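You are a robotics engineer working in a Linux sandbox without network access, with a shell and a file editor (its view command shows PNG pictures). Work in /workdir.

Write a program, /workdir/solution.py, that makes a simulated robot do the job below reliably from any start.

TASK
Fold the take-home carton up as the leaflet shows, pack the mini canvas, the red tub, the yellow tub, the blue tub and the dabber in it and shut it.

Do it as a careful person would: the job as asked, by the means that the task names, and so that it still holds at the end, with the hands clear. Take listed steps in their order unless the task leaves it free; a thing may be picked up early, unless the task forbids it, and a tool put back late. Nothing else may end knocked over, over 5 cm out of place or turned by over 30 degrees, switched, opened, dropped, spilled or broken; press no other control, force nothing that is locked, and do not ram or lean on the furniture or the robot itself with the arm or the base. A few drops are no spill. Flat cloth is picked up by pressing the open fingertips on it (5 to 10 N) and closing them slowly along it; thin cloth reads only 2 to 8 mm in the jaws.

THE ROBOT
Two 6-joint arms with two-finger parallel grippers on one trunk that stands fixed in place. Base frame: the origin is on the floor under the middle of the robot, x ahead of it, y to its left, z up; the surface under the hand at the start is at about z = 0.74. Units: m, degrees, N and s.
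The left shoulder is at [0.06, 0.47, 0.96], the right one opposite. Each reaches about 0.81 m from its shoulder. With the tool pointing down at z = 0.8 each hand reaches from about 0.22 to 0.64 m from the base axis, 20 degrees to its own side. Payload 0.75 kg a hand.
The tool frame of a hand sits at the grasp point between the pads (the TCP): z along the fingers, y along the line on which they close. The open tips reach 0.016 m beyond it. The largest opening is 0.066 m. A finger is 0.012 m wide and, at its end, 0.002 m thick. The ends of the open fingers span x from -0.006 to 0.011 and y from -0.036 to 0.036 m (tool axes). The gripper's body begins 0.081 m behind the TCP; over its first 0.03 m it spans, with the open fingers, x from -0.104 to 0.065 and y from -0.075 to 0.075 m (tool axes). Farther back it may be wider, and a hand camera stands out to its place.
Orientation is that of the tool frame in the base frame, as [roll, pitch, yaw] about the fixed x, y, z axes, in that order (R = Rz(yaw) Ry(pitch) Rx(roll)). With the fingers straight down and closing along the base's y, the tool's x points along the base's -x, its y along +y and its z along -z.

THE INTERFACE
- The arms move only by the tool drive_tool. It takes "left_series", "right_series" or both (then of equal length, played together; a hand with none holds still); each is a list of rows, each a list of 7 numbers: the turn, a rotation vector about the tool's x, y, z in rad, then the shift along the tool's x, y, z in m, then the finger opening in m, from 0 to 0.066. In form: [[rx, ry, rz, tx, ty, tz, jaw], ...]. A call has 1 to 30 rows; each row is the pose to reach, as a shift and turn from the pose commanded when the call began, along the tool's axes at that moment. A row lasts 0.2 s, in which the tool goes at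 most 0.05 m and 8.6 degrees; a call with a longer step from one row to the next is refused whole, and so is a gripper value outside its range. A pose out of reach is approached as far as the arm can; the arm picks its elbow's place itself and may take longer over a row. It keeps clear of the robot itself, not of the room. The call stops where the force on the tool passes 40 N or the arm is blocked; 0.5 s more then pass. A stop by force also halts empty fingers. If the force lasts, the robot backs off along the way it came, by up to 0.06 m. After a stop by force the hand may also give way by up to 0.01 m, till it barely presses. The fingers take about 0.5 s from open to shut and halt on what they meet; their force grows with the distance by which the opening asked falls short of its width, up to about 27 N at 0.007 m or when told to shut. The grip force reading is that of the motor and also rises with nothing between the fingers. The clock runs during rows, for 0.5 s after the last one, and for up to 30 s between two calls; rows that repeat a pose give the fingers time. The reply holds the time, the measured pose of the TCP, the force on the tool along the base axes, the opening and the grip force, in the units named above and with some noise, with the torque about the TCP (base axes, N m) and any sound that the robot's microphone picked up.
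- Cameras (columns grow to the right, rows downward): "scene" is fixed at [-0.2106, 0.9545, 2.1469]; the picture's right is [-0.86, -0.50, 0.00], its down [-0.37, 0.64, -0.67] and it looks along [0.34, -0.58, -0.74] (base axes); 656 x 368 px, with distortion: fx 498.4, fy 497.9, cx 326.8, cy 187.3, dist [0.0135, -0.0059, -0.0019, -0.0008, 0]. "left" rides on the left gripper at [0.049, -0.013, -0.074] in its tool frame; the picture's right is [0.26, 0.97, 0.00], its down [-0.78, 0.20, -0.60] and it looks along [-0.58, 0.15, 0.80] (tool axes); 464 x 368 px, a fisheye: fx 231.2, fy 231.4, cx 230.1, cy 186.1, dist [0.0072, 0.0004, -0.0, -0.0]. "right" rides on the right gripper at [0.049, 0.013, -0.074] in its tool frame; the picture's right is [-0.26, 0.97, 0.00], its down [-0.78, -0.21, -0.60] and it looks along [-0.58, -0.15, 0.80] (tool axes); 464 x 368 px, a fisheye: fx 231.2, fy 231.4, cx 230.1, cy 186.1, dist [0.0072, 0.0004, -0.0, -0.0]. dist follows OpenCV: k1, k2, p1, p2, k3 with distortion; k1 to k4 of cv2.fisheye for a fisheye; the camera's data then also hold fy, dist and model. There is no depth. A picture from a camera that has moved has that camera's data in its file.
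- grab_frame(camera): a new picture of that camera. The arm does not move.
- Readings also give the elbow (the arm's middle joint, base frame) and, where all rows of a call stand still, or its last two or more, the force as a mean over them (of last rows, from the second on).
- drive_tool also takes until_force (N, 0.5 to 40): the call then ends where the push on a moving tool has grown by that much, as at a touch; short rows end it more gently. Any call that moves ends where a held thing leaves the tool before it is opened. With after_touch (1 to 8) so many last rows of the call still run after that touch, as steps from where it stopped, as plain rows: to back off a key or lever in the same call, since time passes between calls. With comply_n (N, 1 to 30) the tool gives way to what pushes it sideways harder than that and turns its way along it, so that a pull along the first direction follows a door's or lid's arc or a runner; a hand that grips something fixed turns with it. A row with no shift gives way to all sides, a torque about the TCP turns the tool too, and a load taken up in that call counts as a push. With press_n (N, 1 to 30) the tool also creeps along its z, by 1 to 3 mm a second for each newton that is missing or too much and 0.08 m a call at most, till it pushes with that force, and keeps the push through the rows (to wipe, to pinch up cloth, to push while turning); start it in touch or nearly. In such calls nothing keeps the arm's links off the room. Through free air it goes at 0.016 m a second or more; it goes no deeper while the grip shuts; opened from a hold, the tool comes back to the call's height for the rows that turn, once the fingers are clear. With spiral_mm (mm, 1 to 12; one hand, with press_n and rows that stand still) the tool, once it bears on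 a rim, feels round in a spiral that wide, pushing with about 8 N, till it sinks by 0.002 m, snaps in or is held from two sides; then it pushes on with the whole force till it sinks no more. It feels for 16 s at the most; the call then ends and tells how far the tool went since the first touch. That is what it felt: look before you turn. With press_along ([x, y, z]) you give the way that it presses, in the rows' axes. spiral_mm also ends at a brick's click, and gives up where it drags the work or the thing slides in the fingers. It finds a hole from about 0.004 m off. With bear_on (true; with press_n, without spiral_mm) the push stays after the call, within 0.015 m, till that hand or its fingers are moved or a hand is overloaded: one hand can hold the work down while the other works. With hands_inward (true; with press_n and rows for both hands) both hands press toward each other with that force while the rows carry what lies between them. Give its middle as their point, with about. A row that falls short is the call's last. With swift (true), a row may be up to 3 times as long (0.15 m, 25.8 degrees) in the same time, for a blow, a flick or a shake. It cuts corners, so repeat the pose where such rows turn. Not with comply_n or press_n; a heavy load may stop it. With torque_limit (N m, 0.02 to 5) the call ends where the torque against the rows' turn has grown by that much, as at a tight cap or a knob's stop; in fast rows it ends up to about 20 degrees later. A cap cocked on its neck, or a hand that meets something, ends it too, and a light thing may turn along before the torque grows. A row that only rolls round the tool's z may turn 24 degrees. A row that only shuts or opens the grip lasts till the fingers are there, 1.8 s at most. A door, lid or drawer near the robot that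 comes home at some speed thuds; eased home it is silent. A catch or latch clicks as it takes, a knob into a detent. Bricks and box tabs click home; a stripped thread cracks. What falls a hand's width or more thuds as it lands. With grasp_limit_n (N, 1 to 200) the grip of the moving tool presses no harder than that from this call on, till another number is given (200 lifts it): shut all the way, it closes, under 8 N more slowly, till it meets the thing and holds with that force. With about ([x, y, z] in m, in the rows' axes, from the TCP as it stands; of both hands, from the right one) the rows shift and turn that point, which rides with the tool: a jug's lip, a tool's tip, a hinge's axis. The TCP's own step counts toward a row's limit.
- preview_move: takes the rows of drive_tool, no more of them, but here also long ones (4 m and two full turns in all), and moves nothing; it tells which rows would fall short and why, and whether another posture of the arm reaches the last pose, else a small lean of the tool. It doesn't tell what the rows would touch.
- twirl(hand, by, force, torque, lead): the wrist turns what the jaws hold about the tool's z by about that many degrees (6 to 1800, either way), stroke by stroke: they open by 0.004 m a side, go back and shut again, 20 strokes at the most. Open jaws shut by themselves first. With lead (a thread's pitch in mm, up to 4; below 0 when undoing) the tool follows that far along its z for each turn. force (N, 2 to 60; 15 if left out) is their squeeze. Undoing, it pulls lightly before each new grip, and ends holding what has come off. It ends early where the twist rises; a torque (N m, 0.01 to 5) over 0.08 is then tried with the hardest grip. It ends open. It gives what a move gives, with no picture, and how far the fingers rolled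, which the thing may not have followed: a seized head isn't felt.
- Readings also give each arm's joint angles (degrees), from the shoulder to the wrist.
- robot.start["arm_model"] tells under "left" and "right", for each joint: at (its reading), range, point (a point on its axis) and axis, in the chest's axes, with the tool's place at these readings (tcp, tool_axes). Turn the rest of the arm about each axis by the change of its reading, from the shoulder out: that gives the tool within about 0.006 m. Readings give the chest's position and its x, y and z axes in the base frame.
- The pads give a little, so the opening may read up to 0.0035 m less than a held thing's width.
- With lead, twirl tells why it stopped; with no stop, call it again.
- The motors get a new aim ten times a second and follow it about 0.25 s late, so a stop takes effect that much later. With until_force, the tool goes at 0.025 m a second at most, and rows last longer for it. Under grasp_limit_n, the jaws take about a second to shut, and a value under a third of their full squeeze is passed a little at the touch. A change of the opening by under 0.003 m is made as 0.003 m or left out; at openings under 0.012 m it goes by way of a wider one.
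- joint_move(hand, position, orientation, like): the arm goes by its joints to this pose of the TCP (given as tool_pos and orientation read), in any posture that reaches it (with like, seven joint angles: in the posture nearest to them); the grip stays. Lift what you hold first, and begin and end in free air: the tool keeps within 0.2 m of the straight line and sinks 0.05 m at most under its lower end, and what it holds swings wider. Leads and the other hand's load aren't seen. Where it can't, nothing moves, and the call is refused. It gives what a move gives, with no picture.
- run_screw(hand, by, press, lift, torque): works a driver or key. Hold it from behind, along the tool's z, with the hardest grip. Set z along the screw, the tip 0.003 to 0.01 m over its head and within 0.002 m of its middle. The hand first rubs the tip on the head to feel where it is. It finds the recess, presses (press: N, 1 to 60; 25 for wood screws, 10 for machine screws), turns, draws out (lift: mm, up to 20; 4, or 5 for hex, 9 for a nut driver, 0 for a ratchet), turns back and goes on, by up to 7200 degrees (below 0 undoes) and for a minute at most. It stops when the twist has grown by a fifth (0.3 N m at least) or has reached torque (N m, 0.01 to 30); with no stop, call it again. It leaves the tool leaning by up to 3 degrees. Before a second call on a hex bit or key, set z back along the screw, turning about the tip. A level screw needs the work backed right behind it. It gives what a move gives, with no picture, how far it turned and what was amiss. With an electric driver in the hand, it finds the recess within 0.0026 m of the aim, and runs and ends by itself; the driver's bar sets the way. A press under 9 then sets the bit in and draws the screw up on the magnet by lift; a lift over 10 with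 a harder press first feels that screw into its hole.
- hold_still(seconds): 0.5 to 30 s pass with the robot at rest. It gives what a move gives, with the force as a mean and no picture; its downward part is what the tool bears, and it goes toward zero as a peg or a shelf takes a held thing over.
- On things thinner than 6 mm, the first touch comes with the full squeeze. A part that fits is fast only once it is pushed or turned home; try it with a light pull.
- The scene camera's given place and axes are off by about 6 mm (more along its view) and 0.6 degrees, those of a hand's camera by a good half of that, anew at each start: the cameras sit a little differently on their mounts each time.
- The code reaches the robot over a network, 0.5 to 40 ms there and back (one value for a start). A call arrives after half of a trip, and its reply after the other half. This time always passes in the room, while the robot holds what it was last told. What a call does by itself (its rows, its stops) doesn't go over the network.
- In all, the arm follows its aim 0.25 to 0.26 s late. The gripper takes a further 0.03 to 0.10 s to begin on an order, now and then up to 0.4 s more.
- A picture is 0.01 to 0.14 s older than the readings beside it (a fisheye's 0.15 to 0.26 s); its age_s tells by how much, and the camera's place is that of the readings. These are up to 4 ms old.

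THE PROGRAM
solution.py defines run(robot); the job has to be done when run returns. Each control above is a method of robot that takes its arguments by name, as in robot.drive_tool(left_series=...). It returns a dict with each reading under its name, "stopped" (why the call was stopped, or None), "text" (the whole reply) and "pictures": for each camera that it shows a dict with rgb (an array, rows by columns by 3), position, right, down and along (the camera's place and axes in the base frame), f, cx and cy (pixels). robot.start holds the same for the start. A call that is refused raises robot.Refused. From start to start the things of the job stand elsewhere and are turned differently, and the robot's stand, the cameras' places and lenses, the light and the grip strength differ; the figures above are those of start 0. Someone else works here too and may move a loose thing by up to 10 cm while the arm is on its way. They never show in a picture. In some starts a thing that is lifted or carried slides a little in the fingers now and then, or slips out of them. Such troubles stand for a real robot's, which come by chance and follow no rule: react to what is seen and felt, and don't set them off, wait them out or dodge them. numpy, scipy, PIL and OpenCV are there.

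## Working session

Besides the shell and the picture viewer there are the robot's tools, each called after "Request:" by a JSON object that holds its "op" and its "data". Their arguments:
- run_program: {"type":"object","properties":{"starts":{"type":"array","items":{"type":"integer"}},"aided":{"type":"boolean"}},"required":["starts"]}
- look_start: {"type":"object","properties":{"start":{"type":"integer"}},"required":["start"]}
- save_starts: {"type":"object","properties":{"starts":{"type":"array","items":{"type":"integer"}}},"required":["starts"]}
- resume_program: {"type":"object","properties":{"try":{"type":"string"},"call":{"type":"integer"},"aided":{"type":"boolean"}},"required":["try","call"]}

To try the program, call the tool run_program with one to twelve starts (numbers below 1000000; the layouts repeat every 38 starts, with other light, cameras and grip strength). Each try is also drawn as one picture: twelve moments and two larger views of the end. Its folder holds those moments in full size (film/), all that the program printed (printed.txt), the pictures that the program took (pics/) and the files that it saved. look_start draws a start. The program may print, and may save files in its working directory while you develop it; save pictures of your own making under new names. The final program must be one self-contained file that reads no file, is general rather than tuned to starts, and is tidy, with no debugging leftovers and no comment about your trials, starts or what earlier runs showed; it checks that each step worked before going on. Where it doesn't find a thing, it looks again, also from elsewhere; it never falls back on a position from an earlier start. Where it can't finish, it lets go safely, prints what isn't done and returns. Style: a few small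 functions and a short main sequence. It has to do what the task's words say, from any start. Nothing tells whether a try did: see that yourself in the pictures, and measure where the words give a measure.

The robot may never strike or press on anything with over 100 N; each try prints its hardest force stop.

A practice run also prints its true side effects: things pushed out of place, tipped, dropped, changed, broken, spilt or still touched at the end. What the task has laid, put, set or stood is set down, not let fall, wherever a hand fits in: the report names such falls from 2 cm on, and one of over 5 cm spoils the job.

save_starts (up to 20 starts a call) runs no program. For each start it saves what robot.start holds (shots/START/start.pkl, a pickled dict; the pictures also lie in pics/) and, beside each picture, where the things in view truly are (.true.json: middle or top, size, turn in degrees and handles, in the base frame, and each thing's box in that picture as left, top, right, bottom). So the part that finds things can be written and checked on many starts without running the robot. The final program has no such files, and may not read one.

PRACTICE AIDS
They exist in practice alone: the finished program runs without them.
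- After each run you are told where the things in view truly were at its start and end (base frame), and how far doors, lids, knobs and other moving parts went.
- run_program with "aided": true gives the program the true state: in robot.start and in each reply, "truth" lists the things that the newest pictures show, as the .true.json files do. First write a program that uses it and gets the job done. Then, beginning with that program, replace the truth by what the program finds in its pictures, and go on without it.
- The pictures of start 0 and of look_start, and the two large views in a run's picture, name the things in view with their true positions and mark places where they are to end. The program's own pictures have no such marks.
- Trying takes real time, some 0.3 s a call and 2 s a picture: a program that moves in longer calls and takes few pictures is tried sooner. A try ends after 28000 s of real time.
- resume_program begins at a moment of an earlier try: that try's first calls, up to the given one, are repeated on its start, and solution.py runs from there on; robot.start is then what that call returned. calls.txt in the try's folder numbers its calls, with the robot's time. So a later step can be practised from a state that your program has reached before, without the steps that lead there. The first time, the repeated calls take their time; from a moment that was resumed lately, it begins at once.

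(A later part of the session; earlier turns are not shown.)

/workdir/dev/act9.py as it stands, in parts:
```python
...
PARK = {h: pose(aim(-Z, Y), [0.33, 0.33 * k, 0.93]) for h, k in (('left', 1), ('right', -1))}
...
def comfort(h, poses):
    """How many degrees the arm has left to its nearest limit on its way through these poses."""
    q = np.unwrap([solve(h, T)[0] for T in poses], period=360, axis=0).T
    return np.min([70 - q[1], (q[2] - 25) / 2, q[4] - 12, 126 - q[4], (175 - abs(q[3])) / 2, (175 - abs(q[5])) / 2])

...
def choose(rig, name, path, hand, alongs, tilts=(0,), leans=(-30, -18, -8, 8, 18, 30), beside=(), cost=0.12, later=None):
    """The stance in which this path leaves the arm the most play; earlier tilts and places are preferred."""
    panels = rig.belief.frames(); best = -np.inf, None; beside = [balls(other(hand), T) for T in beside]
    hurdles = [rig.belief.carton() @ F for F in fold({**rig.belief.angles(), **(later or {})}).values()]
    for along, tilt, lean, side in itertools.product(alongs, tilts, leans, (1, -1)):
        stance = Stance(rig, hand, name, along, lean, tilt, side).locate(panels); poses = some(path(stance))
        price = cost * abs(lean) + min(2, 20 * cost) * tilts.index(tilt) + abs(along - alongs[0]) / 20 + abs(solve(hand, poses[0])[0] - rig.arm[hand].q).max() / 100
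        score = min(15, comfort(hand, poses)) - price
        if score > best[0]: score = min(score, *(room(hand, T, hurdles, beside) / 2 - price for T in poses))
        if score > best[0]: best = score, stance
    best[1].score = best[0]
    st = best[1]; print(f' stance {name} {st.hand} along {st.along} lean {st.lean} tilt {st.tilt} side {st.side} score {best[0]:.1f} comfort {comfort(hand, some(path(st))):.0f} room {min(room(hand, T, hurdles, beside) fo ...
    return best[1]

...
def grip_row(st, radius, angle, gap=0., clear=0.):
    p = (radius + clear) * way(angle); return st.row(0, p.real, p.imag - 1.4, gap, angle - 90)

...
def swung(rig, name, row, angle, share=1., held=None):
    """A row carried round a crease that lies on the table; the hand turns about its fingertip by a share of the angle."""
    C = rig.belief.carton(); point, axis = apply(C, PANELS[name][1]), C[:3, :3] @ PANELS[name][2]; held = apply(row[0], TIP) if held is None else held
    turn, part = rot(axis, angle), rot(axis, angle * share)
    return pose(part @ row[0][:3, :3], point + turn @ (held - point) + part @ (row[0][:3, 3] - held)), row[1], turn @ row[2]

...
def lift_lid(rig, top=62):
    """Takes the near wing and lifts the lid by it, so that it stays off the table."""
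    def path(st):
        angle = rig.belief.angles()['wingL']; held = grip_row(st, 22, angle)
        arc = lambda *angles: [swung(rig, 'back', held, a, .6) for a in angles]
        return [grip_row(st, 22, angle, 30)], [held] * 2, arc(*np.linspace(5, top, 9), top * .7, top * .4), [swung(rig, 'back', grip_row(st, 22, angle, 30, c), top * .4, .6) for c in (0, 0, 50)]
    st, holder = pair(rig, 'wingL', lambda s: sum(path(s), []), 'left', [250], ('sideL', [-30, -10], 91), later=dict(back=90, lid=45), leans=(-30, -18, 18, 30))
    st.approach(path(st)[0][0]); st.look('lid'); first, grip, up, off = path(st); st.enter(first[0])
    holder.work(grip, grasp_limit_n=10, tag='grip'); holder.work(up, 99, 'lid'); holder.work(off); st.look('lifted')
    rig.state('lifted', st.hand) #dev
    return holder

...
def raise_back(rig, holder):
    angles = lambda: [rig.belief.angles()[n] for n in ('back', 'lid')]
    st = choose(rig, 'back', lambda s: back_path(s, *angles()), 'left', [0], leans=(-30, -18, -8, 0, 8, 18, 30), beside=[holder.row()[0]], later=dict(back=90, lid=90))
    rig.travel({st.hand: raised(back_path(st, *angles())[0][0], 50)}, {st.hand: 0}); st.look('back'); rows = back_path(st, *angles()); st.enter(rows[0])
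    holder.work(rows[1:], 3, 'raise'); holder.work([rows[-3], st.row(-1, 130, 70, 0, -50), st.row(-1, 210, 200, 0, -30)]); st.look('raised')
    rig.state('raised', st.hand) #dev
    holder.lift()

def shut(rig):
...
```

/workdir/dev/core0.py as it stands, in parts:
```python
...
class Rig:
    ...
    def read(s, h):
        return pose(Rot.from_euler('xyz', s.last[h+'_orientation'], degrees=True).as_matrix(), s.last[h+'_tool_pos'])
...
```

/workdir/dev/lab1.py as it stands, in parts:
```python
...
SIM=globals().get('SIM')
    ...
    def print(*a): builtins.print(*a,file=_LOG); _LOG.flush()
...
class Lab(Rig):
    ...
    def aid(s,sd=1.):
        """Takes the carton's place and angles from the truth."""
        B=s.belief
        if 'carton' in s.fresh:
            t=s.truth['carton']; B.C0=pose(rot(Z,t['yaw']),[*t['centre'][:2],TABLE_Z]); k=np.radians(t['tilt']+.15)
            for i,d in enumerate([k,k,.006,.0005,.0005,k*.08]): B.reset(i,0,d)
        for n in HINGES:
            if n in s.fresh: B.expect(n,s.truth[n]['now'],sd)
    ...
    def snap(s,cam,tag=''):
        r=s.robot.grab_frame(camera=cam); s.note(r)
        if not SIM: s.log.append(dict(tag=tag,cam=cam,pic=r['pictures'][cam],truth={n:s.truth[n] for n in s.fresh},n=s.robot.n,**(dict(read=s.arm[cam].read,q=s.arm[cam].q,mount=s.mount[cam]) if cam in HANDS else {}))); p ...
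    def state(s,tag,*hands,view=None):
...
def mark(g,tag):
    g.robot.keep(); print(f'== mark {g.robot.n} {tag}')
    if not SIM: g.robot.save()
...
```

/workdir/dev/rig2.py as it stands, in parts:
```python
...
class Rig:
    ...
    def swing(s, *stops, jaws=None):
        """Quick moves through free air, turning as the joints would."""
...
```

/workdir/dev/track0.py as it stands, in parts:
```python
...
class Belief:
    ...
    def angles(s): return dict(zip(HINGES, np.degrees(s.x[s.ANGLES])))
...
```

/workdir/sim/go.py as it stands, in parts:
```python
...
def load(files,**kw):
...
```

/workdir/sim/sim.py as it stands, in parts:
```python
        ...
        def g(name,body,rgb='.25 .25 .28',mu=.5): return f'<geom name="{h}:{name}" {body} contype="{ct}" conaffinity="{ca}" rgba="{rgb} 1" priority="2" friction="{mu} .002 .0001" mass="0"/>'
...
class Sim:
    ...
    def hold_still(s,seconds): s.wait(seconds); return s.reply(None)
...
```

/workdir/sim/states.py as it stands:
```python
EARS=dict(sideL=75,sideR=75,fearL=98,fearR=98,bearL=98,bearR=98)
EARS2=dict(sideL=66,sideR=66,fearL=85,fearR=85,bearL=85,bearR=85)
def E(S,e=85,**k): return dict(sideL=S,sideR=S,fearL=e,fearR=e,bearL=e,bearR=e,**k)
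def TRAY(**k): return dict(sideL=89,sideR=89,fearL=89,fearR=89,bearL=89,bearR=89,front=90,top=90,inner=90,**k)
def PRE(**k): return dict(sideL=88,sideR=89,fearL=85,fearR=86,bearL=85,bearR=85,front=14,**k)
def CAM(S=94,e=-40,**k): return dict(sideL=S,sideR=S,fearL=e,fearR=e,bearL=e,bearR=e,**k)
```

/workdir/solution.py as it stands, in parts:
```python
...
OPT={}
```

```bash
cd /workdir; cat sim/go.py sim/batch.py; cat sim/sim.py
```

```text
"""python3 sim/go.py file.py ['kw=..'] : runs main() of dev/file in the local model"""
import sys,time as _t; sys.path.insert(0,'/workdir/sim')
from sim import *
from states import *
PARTS=('geo1','cam0','model0','kin0','track0','rig2')
def load(files,**kw):
    ns={}; fold=kw.pop('fold',None); opts=kw.pop('opts',{})
    s=Sim(**kw)
    if fold: s.setfold(fold); s.wait(.1)
    s.start=s.reply(None); s.start['pictures']={h:s.picture(h) for h in HANDS}; ns['SIM']=s; ns['OPT']=opts
    for f in [*PARTS,'lab1',*files]:
        fn='/workdir/dev/'+f.replace('.py','')+'.py'; exec(compile(open(fn).read(),fn,'exec'),ns)
    class T:
        sleep=staticmethod(s.wait)
    ns['time']=T
    return s,ns
if __name__=='__main__':
    kw=eval('dict(%s)'%(sys.argv[2] if len(sys.argv)>2 else '')); cols=kw.pop('cols',4); t=_t.time()
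    s,ns=load(sys.argv[1].split(','),**kw); ns['run'](s)
    if s.frames: s.sheet(cols)
    print('wall',round(_t.time()-t,1),'peak',round(s.peak))
"""python3 sim/batch.py files 'base kw' 'var1' 'var2' ... ; prints lines matching GREP for each"""
import sys,io,os,re,contextlib,time; sys.path.insert(0,'/workdir/sim')
os.environ['OMP_NUM_THREADS']=os.environ['OPENBLAS_NUM_THREADS']='1'
from multiprocessing import Pool
from go import *
import cv2; cv2.setNumThreads(1)
def one(a):
    k,var=a; kw={**eval('dict(%s)'%sys.argv[2]),**eval('dict(%s)'%var)}; kw.pop('cols',0); out=io.StringIO()
    opts=dict(kw.pop('opts',{}),**kw.pop('o',{}),noview=1)
    with contextlib.redirect_stdout(out):
        s,ns=load(sys.argv[1].split(','),opts=opts,**kw); ns['run'](s)
    open(f'/workdir/scratch/batch{k}.txt','w').write(out.getvalue())
    C=s.body('base'); pat=os.environ.get('GREP','^[A-Z]{3}|Error|!!')
    lines=[l[:int(os.environ.get('W',150))] for l in out.getvalue().split('\n') if re.search(pat,l)]
    return f'--{k} {var}: t={s.d.time:.0f} at {C[:2,3].round(3)} {np.degrees(np.arctan2(C[1,0],C[0,0])):.0f} peak {s.peak:.0f} '+' '.join(f'{n}={a:.0f}' for n,a in s.ang().items() if abs(a)>1.5)+''.join('\n   '+l for l in lines)
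if __name__=='__main__':
    with Pool(2) as p:
        for r in p.imap(one,list(enumerate(sys.argv[3:]))): print(r,flush=True)
"""Local stand-in for the robot and the carton (development only)."""
import mujoco, numpy as np, cv2, copy, pickle
from scipy.spatial.transform import Rotation as Rot, Slerp
import types
K=types.ModuleType('K')
for f in ('core0','cam0','model0','kin0'): exec(open('/workdir/dev/'+f+'.py').read(),K.__dict__)
pose,inv,apply,rot,HANDS=K.pose,K.inv,K.apply,K.rot,K.HANDS
S=lambda a:' '.join('%.6g'%x for x in np.ravel(a))
def quat(R): return Rot.from_matrix(R).as_quat()[[3,0,1,2]]
NAME={'sideL':'left side','sideR':'right side','fearL':'left front ear','fearR':'right front ear','bearL':'left back ear','bearR':'right back ear','front':'front wall','top':'wall top','inner':'inner wall','back':'back wall','lid':'lid','flap':'lid flap','wingL':'left lid wing','wingR':'right lid wing'}
LEN={'side':187,'fear':43,'bear':43,'fron':187,'top':180,'inne':180,'back':184,'lid':173,'flap':163,'wing':171}
DEF=dict(mu_f=.9,mu_t=.45,mu_c=.5,M0=.15,ear=1,limit=172,neg=-100,lid_latch=0,setk=.52,kp=[58,175,150,60,37,10.4],fr=[.2,2.6,1.3,.6,.25,.13],sag=.76,off=0.,edge=.28,C=(.40,-.08,0.),seed=0,items=None,boards=None)
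LIM=np.array([[-175,175],[-104,70],[2,178],[-175,175],[-105,126],[-175,175]])
def xml(P):
    A=[];B=[];act=[];eq=[];ex=[]
    for s,n in((1,'p'),(-1,'m')):
        v=[(x,s*y,z) for z,xs,ys in((16,(-1.2,8.6),(0,2.2)),(-60,(-27.5,24.5),(7,33))) for x in xs for y in ys]
        A.append(f'<mesh name="f{n}" vertex="{S(np.array(v)/1000)}"/>')
    for h in HANDS:
        ct,ca=(2,1|4|8) if h=='left' else (4,1|2|8)
        def g(name,body,rgb='.25 .25 .28',mu=.5): return f'<geom name="{h}:{name}" {body} contype="{ct}" conaffinity="{ca}" rgba="{rgb} 1" priority="2" friction="{mu} .002 .0001" mass="0"/>'
        def box(name,x,y,z,rgb='.3 .3 .33'):
            b=np.array([x,y,z])/1000; return g(name,f'type="box" pos="{S(b.mean(1))}" size="{S(abs(b[:,1]-b[:,0])/2)}"',rgb)
        I=lambda m,p='0 0 0',i=1e-3:f'<inertial pos="{p}" mass="{m}" diaginertia="{i} {i} {i}"/>'
        def J(i,ax): return f'<joint name="{h}{i}" axis="{ax}" damping="{P["kp"][i]*.1}" armature="{[.1,.395,.383,.14,.02,.01][i]}" frictionloss="{P["fr"][i]}" solreffriction=".004 1" solimpfriction=".99 .999 .001"/>'
        col='.45 .2 .2' if h=='right' else '.2 .25 .5'
        fing=''.join(f'<body name="{h}f{n}" gravcomp="1">{I(.05,i=1e-5)}<joint name="{h}f{n}" type="slide" axis="0 {s} 0" range="-.0005 .0331" armature=".2" damping="150"/>{g("finger"+n,f"""type="mesh" mesh="f{n}" """,col,P["mu_f"])}{box("root"+n,(-25,22),(s*7,s*30),(-81,-60))}</body>' for s,n in((1,'p'),(-1,'m')))
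        B.append(f'''<body pos="{S(K.SHOULDER[h])}" gravcomp="1">{I(.5)}{J(0,"0 0 1")}
<body gravcomp="1">{I(.8,".02 0 .2",.007)}{J(1,"0 1 0")}{g("upper",'type="capsule" size=".028" fromto="0 0 0 0 0 .3"')}
<body pos=".06 0 .3" gravcomp="1">{I(.3,".1 0 0")}{J(2,"0 1 0")}{g("fore",'type="capsule" size=".028" fromto="0 0 0 .3 0 0"')}
<body pos=".2 0 0" gravcomp="1">{I(.4,".05 0 0")}{J(3,"1 0 0")}
<body pos=".1 0 0" gravcomp="1">{I(.12,".04 0 0",1e-4)}{J(4,"0 1 0")}
<body gravcomp="1">{I(.6,".1 0 0")}{J(5,"1 0 0")}
<body name="{h}" pos="{K.HAND} 0 0" quat="{S(quat(K.TOOL))}">
{box("rail",(-20,20),(-75,75),(-103,-81))}{box("motor",(-35,15),(-16,16),(-140,-95))}{box("housing",(-104,-45),(-28,28),(-142,-98))}{box("fisheye",(20,65),(-28,28),(-99,-76),".1 .4 .1")}
{g("wrist",'type="capsule" size=".03" fromto="0 0 -.14 0 0 -.2"')}{fing}</body></body></body></body></body></body></body>''')
        act+= [f'<position joint="{h}{i}" kp="{P["kp"][i]}"/>' for i in range(6)]+[f'<position joint="{h}fp" kp="15400" forcelimited="true" forcerange="-54 54"/>']
        eq.append(f'<joint joint1="{h}fp" joint2="{h}fm" solref=".004 1" solimp=".999 .9999 .001"/>')
    def panel(n):
        par,hp,ax,o=K.PANELS[n]
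        box=lambda a,b,c,d:np.array([(a,c),(b,c),(b,d),(a,d)])/1000
        if n=='inner': polys=[np.array([(-89.7,-151.5),(89.7,-151.5),(86.6,-196.1),(-86.6,-196.1)])/1000]+[box(-67,-35,-200.9,-190),box(35,67,-200.9,-190)]
        elif n=='base': polys=[box(-91.5,91.5,-87.3,96.5),box(-91.5,91.5,-96.5,-92.1),box(-32,32,-92.1,-87.3),box(-91.5,-69.5,-92.1,-87.3),box(69.5,91.5,-92.1,-87.3)]
        else: polys=[o]
        t=f'<body name="{n}" '+(f'pos="{P["C"][0]} {P["C"][1]} .74" quat="{S(quat(rot([0,0,1],P["C"][2])))}"><freejoint name="base"/>' if par is None else
           f'><joint name="{n}" pos="{S(hp)}" axis="{S(ax)}" range="{P["neg"]} {100 if n in("top","inner") and P.get("stiff_top") else P["limit"]}" armature="3e-5" damping=".004" stiffness="1" frictionloss="{.012*LEN[n[:4]]/187}" solreflimit=".004 1" solimplimit=".99 .999 .001"/>')
        for k,o in enumerate(polys):
            A.append(f'<mesh name="{n}{k}" vertex="{S([(x,y,z) for x,y in o for z in (0,K.CARD)])}"/>')
            shape=f'type="box" pos="{S(o.mean(0))} {K.CARD/2}" size="{S(np.ptp(o,axis=0)/2)} {K.CARD/2}"' if n=='base' or n=='inner' and k else f'type="mesh" mesh="{n}{k}"'
            t+=f'<geom name="{n}{"."*k}" {shape} density="170" contype="1" conaffinity="15" rgba=".95 .93 .88 1" friction="{P["mu_c"]} .002 .0001"/>'
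        return t+''.join(panel(c) for c,p in K.PANELS.items() if p[0]==n)+'</body>'
    B.append(panel('base'))
    for a,b in(('front','inner'),('base','top')): ex.append(f'<exclude body1="{a}" body2="{b}"/>')
    for name,(x,y,yaw) in (P['items'] or {}).items():
        sh='type="cylinder" size=".018 .01"' if 'tub' in name else 'type="box" size=".035 .025 .008"' if 'canvas' in name else 'type="box" size=".045 .0085 .0085"'
        B.append(f'<body name="{name}" pos="{x} {y} .7565" quat="{S(quat(rot([0,0,1],yaw)))}"><freejoint/><geom name="{name}" {sh} mass=".02" contype="1" conaffinity="15" rgba=".8 .5 .1 1" friction=".5"/></body>')
    W=''.join(f'<geom name="board{k}" type="box" size=".045 .12 .003" pos="{x} {y} .743" quat="{S(quat(rot([0,0,1],yaw)))}" contype="8" conaffinity="7" rgba=".5 .3 .15 1"/>' for k,(x,y,yaw) in enumerate(P['boards'] or []))
    return f'''<mujoco><option timestep=".002" cone="elliptic" impratio="10" integrator="implicitfast" noslip_iterations="0"><flag multiccd="enable"/></option>
<default><geom solref=".008 1" solimp=".995 .999 .0005" condim="3"/></default><asset>{"".join(A)}</asset><worldbody>
<geom name="table" type="box" pos="{P["edge"]+.5} 0 .72" size=".5 .8 .02" contype="8" conaffinity="7" priority="1" friction="{P["mu_t"]} .002 .0001" rgba=".5 .65 .58 1"/>
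<geom name="platform" type="box" pos="0 0 .79" size=".18 .6 .04" contype="8" conaffinity="7" rgba=".35 .35 .35 1"/>{W}
{"".join(B)}</worldbody><contact>{"".join(ex)}</contact><equality>{"".join(eq)}</equality><actuator>{"".join(act)}</actuator></mujoco>'''
class Refused(Exception): pass
class Sim:
    Refused=Refused; is_sim=True
    def __init__(s,**kw):
        s.P=P={**DEF,**kw}; s.m=m=mujoco.MjModel.from_xml_string(xml(P)); s.d=d=mujoco.MjData(m)
        s.rng=np.random.default_rng(P['seed'])
        s.off={h:s.rng.normal(size=6)*[.35,.35,.5,1.2,1.2,1.2]*P['off'] for h in HANDS}
        s.qa={h:m.joint(h+'0').qposadr[0] for h in HANDS}; s.va={h:m.joint(h+'0').dofadr[0] for h in HANDS}; s.ua={'left':0,'right':7}
        s.names=[n for n in K.PANELS if n!='base']; s.ca=np.array([m.joint(n).qposadr[0] for n in s.names]); s.cj=np.array([m.joint(n).id for n in s.names])
        s.My=np.array([P['M0']*LEN[n[:4]]/187*(P['ear'] if 'ear' in n else 1) for n in s.names])
        s.hi=np.full(14,14.); s.lo=np.full(14,-14.); s.rest=np.zeros(14); s.latched=False
        s.cmd={};s.q={};s.jaw={};s.limit={h:27. for h in HANDS}
        for h,p in(('left',[.33,.11,.98]),('right',[.40,-.23,.98])): s.place(h,pose(K.down(),p),.066)
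        s.queue=[]; s.hits={}; s.frames=[]; s.watch=None; s.peak=0
        s.crease(); mujoco.mj_forward(m,d); s.wait(.1); s.start=s.reply(None)
    def place(s,h,T,jaw):
        q=K.solve(h,T)[0]; s.cmd[h]=T; s.q[h]=q; s.jaw[h]=jaw; a=s.qa[h]
        s.d.qpos[a:a+6]=s.mj(h,q); s.d.qpos[a+6:a+8]=jaw/2; s.d.ctrl[s.ua[h]:s.ua[h]+7]=[*s.mj(h,q),jaw/2]; s.queue=[]
    def setfold(s,ang):
        for n,a in ang.items():
            i=s.names.index(n); s.d.qpos[s.ca[i]]=np.radians(a); s.rest[i]=min(a,46) if a==90 else a
            if a>0: s.hi[i]=s.rest[i]/.6+14
            else: s.lo[i]=a/.6-14
        s.crease(); mujoco.mj_forward(s.m,s.d)
    def mj(s,h,q): return np.radians(q+s.off[h]-[0,0,90,0,0,0])
    def joints(s,h): return np.degrees(s.d.qpos[s.qa[h]:s.qa[h]+6])-s.off[h]+[0,0,90,0,0,0]
    def ang(s): return dict(zip(s.names,np.degrees(s.d.qpos[s.ca])))
    def crease(s):
        th=np.degrees(s.d.qpos[s.ca]); s.hi=np.maximum(s.hi,th); s.lo=np.minimum(s.lo,th)
        up=.6*(th-14); dn=.6*(th+14)
        s.rest=np.where(th>s.rest,np.maximum(s.rest,np.where(th>14,up,th-14)),np.minimum(s.rest,np.where(th<-14,dn,th+28-14*(th<0))))
        span=np.where(th>s.rest,np.maximum(14,np.maximum(th-s.rest,np.where(s.rest>0,s.rest/.6+14-s.rest,14))),np.maximum(14,np.maximum(s.rest-th,np.where(s.rest<0,-s.rest/.6+14+s.rest,28))))
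        stiff=s.My/np.radians(span); rest=s.rest.copy()
        i=[s.names.index(n) for n in('front','top','inner')]
        if not s.latched and abs(th[i[0]]-90)<6 and abs(th[i].sum()-270)<3 and th[i[0]]+th[i[1]]>170: s.latched=True; s.click=True
        if s.latched: rest[i]=90; stiff[i]=[10,3,3]
        s.m.jnt_stiffness[s.cj]=stiff; s.m.qpos_spring[s.ca]=np.radians(rest)
    def body(s,n): b=s.d.body(n); return pose(b.xmat.reshape(3,3),b.xpos)
    def wrench(s,h):
        q=s.joints(h); T,P,A=K.chain(h,q); J=np.vstack([np.cross(A,T[:3,3]-P).T,A.T]); u=s.ua[h]
        tau=s.d.actuator_force[u:u+6]+s.d.qfrc_applied[s.va[h]:s.va[h]+6]*.5-np.array(s.P['kp'])*.1*s.d.qvel[s.va[h]:s.va[h]+6]
        W=np.diag([1,1,1,.02,.02,.02]); Jt=J.T@W
        return -W@np.linalg.solve(Jt.T@Jt+2e-3*np.eye(6),Jt.T@tau)
    def contacts(s):
        out={}; f=np.zeros(6)
        for i,c in enumerate(s.d.contact):
            mujoco.mj_contactForce(s.m,s.d,i,f); a,b=s.m.geom(c.geom1).name.rstrip('.'),s.m.geom(c.geom2).name.rstrip('.')
            F=c.frame.reshape(3,3).T@f[:3]
            if ':' in b and ':' not in a: a,b,F=b,a,-F
            out[a,b]=out.get((a,b),0)+F
        return out
    def touch(s):
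        R=s.body('base')[:3,:3]
        return ' '.join(f'{a[0]+a[a.index(":"):] if ":" in a else a}>{b}{(R.T@F).round(0).astype(int).tolist()}'.replace(', ',',').replace('finger','') for (a,b),F in s.contacts().items() if np.linalg.norm(F)>.6 and 'table' not in (a,b) or (':' in a and np.linalg.norm(F)>.6))
    def tick(s):
        """0.02 s"""
        s.queue.append({h:np.r_[s.mj(h,s.q[h]),s.jaw[h]/2-(.004 if s.jaw[h]<=0 else 0)] for h in HANDS})
        if len(s.queue)>7:
            c=s.queue.pop(0)
            for h in HANDS:
                u=s.ua[h]; s.d.ctrl[u:u+7]=c[h]; s.m.actuator_forcerange[u+6]=[-2*s.limit[h]-.1,54]
                s.d.qfrc_applied[s.va[h]+1]=s.P['sag']
        for k in range(2): s.crease(); mujoco.mj_step(s.m,s.d,5)
        s.n=getattr(s,'n',0)+1
        if s.n%5==0:
            for (a,b),F in s.contacts().items():
                if ':' in a and ('finger' not in a or ':' in b or b=='platform'): s.hits[a,b]=max(s.hits.get((a,b),0),round(np.linalg.norm(F),1))
            if s.watch: s.watch(s)
    def wait(s,t):
        for _ in range(round(t/.02)): s.tick()
    def truth(s):
        C=s.body('base'); out=[dict(name='take-home carton',centre=apply(C,[0,0,.0014]).round(3).tolist(),yaw=round(float(np.degrees(np.arctan2(C[1,0],C[0,0])))),tilt=round(float(np.degrees(np.arccos(min(1,C[2,2]))))))]
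        return out+[dict(name='take-home carton '+NAME[n],now=round(float(a),1)) for n,a in s.ang().items()]
    def reply(s,stopped,text=''):
        r=dict(stopped=stopped,text=text,clock=round(s.d.time,2),pictures={},truth=s.truth())
        if getattr(s,'click',False): r['text']+='\nsound: a click'; s.click=False
        for h in HANDS:
            q=s.joints(h); T=K.chain(h,q)[0]; w=s.wrench(h); a=s.qa[h]; qq=q*([-1,1,1,-1,1,-1] if h=='left' else 1)
            r.update({h+'_tool_pos':T[:3,3].round(4).tolist(),h+'_orientation':Rot.from_matrix(T[:3,:3]).as_euler('xyz',degrees=True).round(1).tolist(),h+'_wrist_force':w[:3].round(1).tolist(),h+'_ft_torque':w[3:].round(2).tolist(),
              h+'_finger_gap':round(max(0,s.d.qpos[a+6]+s.d.qpos[a+7]),4),h+'_grasp_force':round(max(0,-s.d.actuator_force[s.ua[h]+6]/2),1),h+'_joint angles':np.insert(qq,2,0).round(1).tolist()})
        return r
    def ik(s,h,T):
        q,L=K.solve(h,T,s.q[h]); bad=(q<LIM[:,0])|(q>LIM[:,1])
        if L>.604: return None,'too far'
        if bad.any(): return None,f'joint {bad.argmax()} at its end {q.round(0)}'
        if abs(q-s.q[h]).max()>25: return None,f'posture {s.q[h].round(0)} {q.round(0)}'
        return q,''
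    def drive_tool(s,left_series=None,right_series=None,until_force=None,grasp_limit_n=None,swift=False,**kw):
        assert not kw,kw
        ser={h:np.array(x) for h,x in(('left',left_series),('right',right_series)) if x is not None}; n=len(next(iter(ser.values())))
        if not 1<=n<=30 or any(len(x)!=n for x in ser.values()): raise Refused('rows')
        path={h:[s.cmd[h]]+[s.cmd[h]@pose(Rot.from_rotvec(r[:3]).as_matrix(),r[3:6]) for r in x] for h,x in ser.items()}
        k=3 if swift else 1
        for h,P in path.items():
            if (ser[h][:,6]<0).any() or (ser[h][:,6]>.066).any(): raise Refused('jaw')
            for a,b in zip(P,P[1:]):
                D=inv(a)@b; rv=np.degrees(Rot.from_matrix(D[:3,:3]).as_rotvec())
                if np.linalg.norm(D[:3,3])>.05*k or np.linalg.norm(rv)>(24 if np.linalg.norm(rv[:2])<.01 else 8.6*k): raise Refused(f'long step {D[:3,3]} {rv}')
            if grasp_limit_n: s.limit[h]=min(27.,grasp_limit_n)
        F0={h:s.wrench(h)[:3] for h in ser}; stopped=None; text=''
        for i in range(n):
            D={h:inv(P[i])@P[i+1] for h,P in path.items()}; steps=10
            if until_force: steps=max(10,int(max(np.linalg.norm(x[:3,3]) for x in D.values())/.025/.02))
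            j0=dict(s.jaw); rv={h:Rot.from_matrix(x[:3,:3]).as_rotvec() for h,x in D.items()}
            for t in np.arange(1,steps+1)/steps:
                for h in ser:
                    T=path[h][i]@pose(Rot.from_rotvec(rv[h]*t).as_matrix(),D[h][:3,3]*t); q,why=s.ik(h,T)
                    if q is None:
                        text=text or f'{h} hand out of reach: row {i+1} {why}'
                        q=s.q[h]+np.clip(np.clip(K.solve(h,T,s.q[h])[0],LIM[:,0],LIM[:,1])-s.q[h],-3,3)
                    s.q[h]=q; s.cmd[h]=T; s.jaw[h]=ser[h][i,6]
                s.tick()
                if s.n%2==0:
                    for h in ser:
                        F=s.wrench(h)[:3]; d=path[h][i+1][:3,3]-path[h][i][:3,3]; s.peak=max(s.peak,np.linalg.norm(F))
                        if np.linalg.norm(F)>40 and np.linalg.norm(F)>np.linalg.norm(F0[h]): stopped='force'
                        if until_force and np.linalg.norm(d)>1e-6 and -(F-F0[h])@d/np.linalg.norm(d)>until_force: stopped='touch'
                if stopped: break
            if stopped: break
            if all(np.allclose(x,np.eye(4),atol=1e-7) for x in D.values()) and any(j0[h]!=s.jaw[h] for h in ser): s.wait(.4)
        if stopped:
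            for h in ser: s.q[h]=s.joints(h); s.cmd[h]=K.chain(h,s.q[h])[0]
        s.wait(.5); return s.reply(stopped,text)
    def hold_still(s,seconds): s.wait(seconds); return s.reply(None)
    def picture(s,h):
        if not hasattr(Sim,'PIC'):
            Sim.PIC=pickle.load(open('/workdir/shots/3/start.pkl','rb'))['pictures']; x,y=np.meshgrid(np.arange(464),np.arange(368))
            Sim.RAY={k:K.Cam(Sim.PIC[k]).ray(np.c_[x.ravel(),y.ravel()]) for k in HANDS}
        sg=1 if h=='left' else -1
        M=pose(Rot.from_matrix(np.array([[.26*sg,.97,0],[-.78,.205*sg,-.6],[-.58,.15*sg,.8]]).T).as_matrix(),[.049,-.013*sg,-.074])
        E=s.body(h)@M; rays=Sim.RAY[h]@E[:3,:3].T; gid,dist,nrm=s.cast(E[:3,3],rays,(h+':fisheye',h+':rail','platform'))
        im=s.m.geom_rgba[gid,:3].copy(); im[gid<0]=.6
        for i in np.unique(gid[gid>=0]):
            n=s.m.geom(i).name; j=np.flatnonzero(gid==i)
            if ':' in n: im[j]=.17
            n=n.rstrip('.')
            if n in K.PANELS:
                F=s.body(n); p=apply(inv(F),E[:3,3]+rays[j]*dist[j,None]); im[j[abs(nrm[j]@F[:3,2])<.5]]=[.4,.3,.2]
                if n!='base':
                    _,hp,ax,_=K.PANELS[n]; im[j[abs((p-hp)@np.cross(ax,[0,0,1]))<.001]]*=.88
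        im=(im*(.6+.38*abs(nrm@K.unit([.3,.2,.9])))[:,None]).reshape(368,464,3)*255
        im=(cv2.GaussianBlur(im,(0,0),.8)+s.rng.normal(size=im.shape)*2).clip(0,255).astype(np.uint8)
        E=K.chain(h,s.joints(h))[0]@M
        return dict(Sim.PIC[h],rgb=im,position=E[:3,3],right=E[:3,0],down=E[:3,1],along=E[:3,2])
    def grab_frame(s,camera): return dict(s.reply(None),pictures={camera:s.picture(camera)})
    def state(s):
        keep={k:copy.deepcopy(v) for k,v in s.__dict__.items() if k not in('m','d','watch','frames')}
        return keep,s.d.qpos.copy(),s.d.qvel.copy(),s.d.ctrl.copy(),s.d.time
    def restore(s,st):
        s.__dict__.update(copy.deepcopy(st[0])); s.d.qpos[:],s.d.qvel[:],s.d.ctrl[:],s.d.time=st[1:]; s.crease(); mujoco.mj_forward(s.m,s.d)
    def hulls(s):
        from scipy.spatial import ConvexHull
        H=[]; ring=np.c_[np.cos(np.arange(12)*np.pi/6),np.sin(np.arange(12)*np.pi/6)]
        for i in range(s.m.ngeom):
            t,z=s.m.geom_type[i],s.m.geom_size[i]
            if t==7: k=s.m.geom_dataid[i]; v=s.m.mesh_vert[s.m.mesh_vertadr[k]:][:s.m.mesh_vertnum[k]]
            elif t==6: v=np.array([(a,b,c) for a in(-1,1) for b in(-1,1) for c in(-1,1)])*z
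            else: v=np.array([(*(r*z[0]*k),e*(z[1]+(z[0]*l if t==3 else 0))) for r in ring for e in(-1,1) for k,l in(((1,0),(.6,.8)) if t==3 else((1,0),))])
            H.append(np.unique(ConvexHull(v).equations.round(6),axis=0))
        return H
    def cast(s,eye,rays,hide=('platform',)):
        if not hasattr(Sim,'H') or len(Sim.H)!=s.m.ngeom: Sim.H=s.hulls()
        n=len(rays); gid=np.full(n,-1); dist=np.full(n,9.); nrm=np.zeros((n,3))
        for i,E in enumerate(Sim.H):
            if any(k in s.m.geom(i).name for k in hide): continue
            c=s.d.geom_xpos[i]-eye; R=s.d.geom_xmat[i].reshape(3,3); b=rays@c
            j=np.flatnonzero(c@c-b*b<s.m.geom_rbound[i]**2); N=E[:,:3]@R.T
            den=rays[j]@N.T; den[den==0]=1e-12; t=(N@c-E[:,3])/den
            tin=np.where(den<0,t,-9); k=tin.argmax(1); tin=tin.max(1); ok=(tin<np.where(den>0,t,9).min(1))&(tin>0)&(tin<dist[j])
            j=j[ok]; gid[j]=i; dist[j]=tin[ok]; nrm[j]=N[k[ok]]
        return gid,dist,nrm
    def view(s,az=200,el=30,at=(0,0,30),width=.5,size=(320,240),tag=''):
        C=s.body('base'); c=C[:3,3]+np.array(at)/1000; d=-rot([0,0,1],az)@rot([0,1,0],-el)@[1,0,0]
        r=K.unit(np.cross(d,[0,0,1])); dn=np.cross(d,r); W,H=size; D=1.2
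        x,y=np.meshgrid(np.arange(W)-W/2,np.arange(H)-H/2); rays=d*D+(x[...,None]*r+y[...,None]*dn)*width/W
        rays=(rays/np.linalg.norm(rays,axis=-1,keepdims=True)).reshape(-1,3)
        gid,dist,nrm=s.cast(c-d*D,rays,('platform','upper'))
        im=(s.m.geom_rgba[gid,:3]*(.55+.3*abs(nrm@K.unit([.3,.5,.8]))+.25*abs(nrm@d))[:,None]).clip(0,1); im[gid<0]=.85
        im=im.reshape(H,W,3); G=gid.reshape(H,W); e=(G!=np.roll(G,1,0))|(G!=np.roll(G,1,1)); im[e]*=.55
        im=np.ascontiguousarray((im[...,::-1]*255).astype(np.uint8)); cv2.putText(im,tag,(3,12),0,.42,(0,0,200),1)
        s.frames.append(im); return im
    def sheet(s,cols=4,fn='/workdir/scratch/a.png'):
        ims=list(s.frames)
        while len(ims)%cols: ims.append(ims[0]*0)
        cv2.imwrite(fn,np.vstack([np.hstack(ims[i:i+cols]) for i in range(0,len(ims),cols)]))
if __name__=='__main__':
    import time; t=time.time(); s=Sim(); print(time.time()-t, s.m.body_subtreemass[s.m.body('base').id]); t=time.time(); s.wait(2); print(time.time()-t)
    print(s.reply(None)); t=time.time(); s.view(width=.9); s.setfold({n:90 for n in s.names if n not in('lid',)}); s.view(az=-60,width=.9); print(time.time()-t); s.wait(1); print(s.ang(),s.touch()); s.view(az=-60); s.sheet(3)
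```

```bash
cd /workdir; cat sim/states.py; grep -n "shut = " dev/act8.py dev/act7.py | cut -c1-200; cat dev/h2.py | head -40; grep -h "out of reach" runs/032_start11/log.txt | head -3; python3 - <<'E'
import pickle
S=pickle.load(open('runs/032_start8/states.pkl','rb')); print(list(S))
d=pickle.loads(S[449]); print({k:v['now'] for k,v in d['truth'].items() if 'now' in v}); print(d['last']['text'])
print([ (k,v) for k,v in d['truth'].items() if k in ('lid','carton','dabber','red tub')])
E
```

```text
EARS=dict(sideL=75,sideR=75,fearL=98,fearR=98,bearL=98,bearR=98)
EARS2=dict(sideL=66,sideR=66,fearL=85,fearR=85,bearL=85,bearR=85)
def E(S,e=85,**k): return dict(sideL=S,sideR=S,fearL=e,fearR=e,bearL=e,bearR=e,**k)
def TRAY(**k): return dict(sideL=89,sideR=89,fearL=89,fearR=89,bearL=89,bearR=89,front=90,top=90,inner=90,**k)
def PRE(**k): return dict(sideL=88,sideR=89,fearL=85,fearR=86,bearL=85,bearR=85,front=14,**k)
def CAM(S=94,e=-40,**k): return dict(sideL=S,sideR=S,fearL=e,fearR=e,bearL=e,bearR=e,**k)
dev/act8.py:270:    p = height * up - 5 * out; shut = st.row(-1, p[0], p[2] - 1.4, 7, y=-31 * end, jaw=0)
dev/act8.py:309:    shut = lambda z, push, gap=9.6, jaw=0: st.row(-1, -8.2, z, gap, push=np.array(push), jaw=jaw)
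dev/act7.py:215:    p = height * up - 5 * out; shut = st.row(-1, p[0], p[2] - 1.4, 7, y=-31 * end, jaw=0)
dev/act7.py:253:    shut = st.row(-1, -8, 20, 9.5, push=-4 * X, jaw=0)
def place(g,x,y,tol=.015):
    for _ in range(2):
        C=g.belief.carton()
        if not OPT.get('fixed') and (np.hypot(C[0,3]-x,C[1,3]-y)>tol or abs(C[1,0])>.1): slide(g,pose(np.eye(3),[x,y,TABLE_Z])); g.aid()
def main(g):
    A=lambda n:g.belief.angles()[n]
    def do(tag,done,op,at=None,tries=3):
        for k in range(tries):
            if done(): break
            if at: place(g,*at)
            op(); g.aid(); mark(g,tag)
        assert done(),tag
        if OPT.get('upto')==tag: raise KeyboardInterrupt
    NEAR,FAR,LID=(.405,-.07),(.37,-.06),(.385,-.11)
    try:
        if not hasattr(g,'begun'): g.begun=1; g.swing(PARK)
        if A('fearL')<30:
            do('scoopL',lambda:A('sideL')>38,lambda:scoop(g,'sideL','right',[-20,-40,-60,0],('sideL',[-20,0,20,40],115)),NEAR)
            do('sideL',lambda:A('sideL')>70,lambda:lay(g,'sideL','right',[-40,-60],148,('sideL',[40,20,60,0],91)),(*NEAR,.025))
            do('rockR',lambda:A('sideR')>10,lambda:rock(g,'sideR','right',-55,('sideR',[75],-16),55),(*NEAR,.03))
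            do('scoopR',lambda:A('sideR')>38,lambda:scoop(g,'sideR','right',[-60,-40],('sideR',[40,20,60,0],91)),FAR)
            do('sideR',lambda:A('sideR')>70,lambda:lay(g,'sideR','right',[-40,-60],148,('sideR',[40,20,60,0],91)),(*FAR,.025))
        for n,hand,at in (('fearR','right',(*FAR,.025)),('bearR','left',FAR),('fearL','right',(.41,-.07)),('bearL','left',(.41,-.07,.025))):
            do(n,lambda:A(n)>65,lambda:fold_ear(g,n,hand),at,2)
        OPT['log']=1
        do('lip',lambda:A('front')>8,lambda:rock(g,'front','left',45,('front',[0],-22),48,.6),None,2)
        do('front',lambda:A('inner')>75,lambda:roll_front(g,'right'),None,1)
        OPT['log']=OPT.get('wl',0)
        for n in ('wingR','wingL','flap'):
            do('scoop'+n,lambda:A(n)>38,lambda:scoop(g,n,'left',*(([0,-30,30],(n,[0,-20,20],135)) if n=='flap' else ([215,235],(n,[195,175,155],110)))),(*LID,.02))
            do(n,lambda:A(n)>75,lambda:lay(g,n,'left',*(([0,-30,30],172,(n,[0,-20,20],150)) if n=='flap' else ([240,255,270],170,(n,[200,180,160],100)))),(*LID,.025),2)
        OPT['log']=1
        do('back',lambda:A('back')>30,lambda:raise_back(g,lift_lid(g)),None,1)
        shut(g); mark(g,'shut')
        g.robot.hold_still(seconds=3); g.swing(PARK); SIM or g.snap('scene'); g.snap('left'); g.snap('right'); g.state('end','left')
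    except KeyboardInterrupt: pass
   !! 69 right hand out of reach: row 3 (row 3: the arm would meet the other arm; short by 0.018 m and 6.0 degrees)
   !! 72 left hand out of reach: row 1 (row 1: the arm would meet the other arm; short by 0.012 m and 0.0 degrees)
   !! 73 left hand out of reach: row 1 (row 1: the arm would meet the other arm; short by 0.028 m and 5.0 degrees) right hand out of reach: row 1 (row 1: the a
[18, 40, 55, 87, 95, 109, 124, 150, 168, 183, 197, 212, 225, 279, 287, 310, 324, 338, 354, 370, 378, 394, 408, 424, 441, 449, 478, 508]
{'front': 89.4, 'top': 94.8, 'fearL': 89.6, 'inner': 84.3, 'sideL': 90.2, 'fearR': 89.6, 'sideR': 89.8, 'wingL': 85.6, 'lid': -0.0, 'bearL': 82.0, 'flap': 91.0, 'bearR': 77.7, 'wingR': 89.8, 'back': 0.0}
clock: 494.8
left_tool_pos: [0.3804, 0.1957, 0.8163]
left_orientation: [-179.6, -28.9, 4.3]
left_wrist_force: [2.6, -3.9, -2.9]
left_ft_torque: [0.08, 0.02, 0.02]
left_finger_gap: 0.0
left_grasp_force: 0.2
left_joint angles: [51.6, 21.3, 0.0, 117.8, -47.4, 33.3, -85.3]
left_elbow: [0.1619, 0.3411, 1.2179]
right_tool_pos: [0.288, -0.05, 0.8316]
right_orientation: [-178.3, -5.3, -87.0]
right_wrist_force: [1.2, 0.7, -4.1]
right_ft_torque: [0.06, -0.08, -0.11]
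right_finger_gap: 0.03
right_grasp_force: 0.1
right_joint angles: [63.2, 35.9, 0.0, 81.4, -4.4, 66.5, -28.0]
right_elbow: [0.161, -0.2699, 1.1679]
right joints allow a turn about the tool's z of: [200.0, -140.0]
chest position: [0.0, -0.0001, 0.9599]
chest axes: [[1.0, 0.0, 0.0], [0.0, 1.0, 0.0], [0.0, 0.0, 1.0]]
stops so far: 1, the hardest at 40 N
[('carton', {'name': 'take-home carton', 'centre': [0.385, -0.082, 0.742], 'size': [0.183, 0.193, 0.003], 'yaw': 0.0, 'tilt': 0, 'foot_top_z': [0.74, 0.743]}), ('red tub', {'name': 'red tub', 'centre': [0.341, 0.435, 0.756], 'size': [0.036, 0.036, 0.02], 'yaw': -110.0, 'tilt': 0, 'foot_top_z': [0.746, 0.766]}), ('dabber', {'name': 'dabber', 'centre': [0.609, -0.354, 0.754], 'size': [0.09, 0.017, 0.017], 'yaw': -176.0, 'tilt': 0, 'foot_top_z': [0.746, 0.763]}), ('lid', {'name': 'take-home carton lid', 'centre': [0.386, 0.154, 0.741], 'moves': 'turns', 'axis': [1.0, 0.0, 0.0], 'pivot': [0.385, 0.063, 0.742], 'now': -0.0, 'shut_open': [90.0, 0.0]})]
```

```bash
cd /workdir; cp dev/act9.py dev/act10.py; python3 - <<'E'
import re
p='dev/act10.py'; s=open(p).read()
s=s.replace("score = min(15, comfort(hand, poses)) - price","play = comfort(hand, poses); score = min(15, play, 4 * play - 9) - price")
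s=s.replace("held = grip_row(st, 22, angle)\n        arc = lambda *angles: [swung(rig, 'back', held, a, .6) for a in angles]\n        return [grip_row(st, 22, angle, 30)]","held = grip_row(st, 20, angle)\n        arc = lambda *angles: [swung(rig, 'back', held, a, .6) for a in angles]\n        return [grip_row(st, 20, angle, 30)]")
s=s.replace("[swung(rig, 'back', grip_row(st, 22, angle, 30, c), top * .4, .6) for c in (0, 0, 50)]","[swung(rig, 'back', grip_row(st, 20, angle, 30, c), top * .4, .6) for c in (0, 0, 50)]")
s=s.replace("'left', [250], ('sideL', [-30, -10], 91), later=dict(back=90, lid=45), leans=(-30, -18, 18, 30))","'left', [190], ('sideL', [-30, -10], 91), later=dict(back=90, lid=45), leans=(-25, -15, 15, 25))")
open(p,'w').write(s)
E
cat > dev/k1.py <<'E'
def main(g):
    OPT['log'] = 1
    if not hasattr(g, 'done'): g.swing(PARK)
    if g.belief.angles()['back'] < 30: raise_back(g, lift_lid(g)); g.aid(); mark(g, 'back')
    if g.belief.angles()['back'] < 30: return
    shut(g); mark(g, 'shut')
    g.robot.hold_still(seconds=3); g.swing(PARK); SIM or g.snap('scene'); g.snap('left'); g.snap('right'); g.state('end', 'left')
E
python3 sim/go.py act10,k1 "C=(.385,-.082,0),off=1,edge=.26,cols=6,mu_f=.6,mu_c=.7,fold=dict(TRAY(),bearL=82,bearR=78,wingL=85,wingR=89,flap=91),opts=dict(log=1,view=dict(az=180,el=10,width=.6,at=(0,80,100)))" | grep -v '^ see' | cut -c1-170
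```

```text
 stance sideL right along -30 lean -30 tilt 0 side -1 score 7.1 comfort 17 room 17
 stance wingL left along 190 lean 15 tilt 0 side -1 score 10.9 comfort 13 room 45
 stance sideL right along -30 lean -30 tilt 0 side -1 score 7.1 comfort 17 room 17
  bears 14.7 reads [-5. -6. 24.]
#11 grip t=10.7 | l [-89 186 22] e[-1 1 -1] F[0 1 5] gap 2.7/10 | hold 25 | front=90 top=90 inner=90 flap=91 sideL=90 fearL=90 bearL=82 wingL=83 sideR=90 fearR=90 bearR=7
       l:p>wingL[-10,0,-1] l:m>wingL[10,0,1] 
#13 lid t=13.8 | l [-88 169 56] e[0 1 -2] F[4 -6 -8] gap 2.6/10 | hold 24 | back=12 lid=20 wingL=86 | [0.385, -0.082, 0.741] 0 0
       l:p>wingL[-10,1,0] l:m>wingL[10,-1,1] {('left:fisheye', 'wingL'): np.float64(0.9)}
#15 t=15.5 | l [-94 147 103] e[-1 -1 0] F[1 -1 -6] gap 30.0/0 | hold 24 | back=0 lid=15 | [0.385, -0.082, 0.741] 0 0
        
#16 lifted t=15.7 | l [-94 146 102] e[-1 -0 0] F[1 -1 -6] gap 30.0/0 | | [0.385, -0.082, 0.741] 0 0
       r:p>base[1,1,-10] r:m>base[1,1,-10] 
 stance back left along 0 lean 0 tilt 0 side 1 score 14.2 comfort 23 room 35
#21 raise t=21.7 | l [-0 129 198] e[-0 0 -2] F[-5 7 3] gap 0.0/10 | hold 24 | back=19 lid=76 | [0.385, -0.082, 0.741] 0 0
       l:p>lid[0,-1,0] top>fearR[1,0,-8] back>bearR[0,0,5] 
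#23 raise t=23.6 | l [22 132 59] e[26 15 27] F[-12 27 25] gap 0.0/10 | hold 24 | lid=87 bearL=89 bearR=89 wingR=91 | [0.388, -0.086, 0.741] -1 0
       l:p>lid[7,-21,-20] wingL>sideL[-1,-6,-8] wingL>bearL[0,-1,-3] wingR>bearR[0,-2,-4] 
   !! 24 force
Traceback (most recent call last):
  File "/workdir/dev/lab1.py", line 89, in run
    try: main(g)
         ~~~~^^^
  File "/workdir/dev/k1.py", line 4, in main
    if g.belief.angles()['back'] < 30: raise_back(g, lift_lid(g)); g.aid(); mark(g, 'back')
                                       ~~~~~~~~~~^^^^^^^^^^^^^^^^
  File "/workdir/dev/act10.py", line 358, in raise_back
    holder.work(rows[1:], 3, 'raise'); holder.work([rows[-3], st.row(-1, 130, 70, 0, -50), st.row(-1, 210, 200, 0, -30)]); st.look('raised')
    ~~~~~~~~~~~^^^^^^^^^^^^^^^^^^^^^^
  File "/workdir/dev/act10.py", line 124, in work
    s.rig.drive({hand: rows[k:k + every], s.hand: [s.row(0, s.force, r[2]) for r in rows[k:k + every]]}, **options)
    ~~~~~~~~~~~^^^^^^^^^^^^^^^^^^^^^^^^^^^^^^^^^^^^^^^^^^^^^^^^^^^^^^^^^^^^^^^^^^^^^^^^^^^^^^^^^^^^^^^^^^^^^^^^^^^^
  File "/workdir/dev/rig2.py", line 87, in drive
    s.send(rows, **options)
    ~~~~~~^^^^^^^^^^^^^^^^^
  File "/workdir/dev/rig2.py", line 104, in send
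    raise Upset(s.last['stopped'])
Upset: force

== mark 24 end
wall 8.8 peak 40
```

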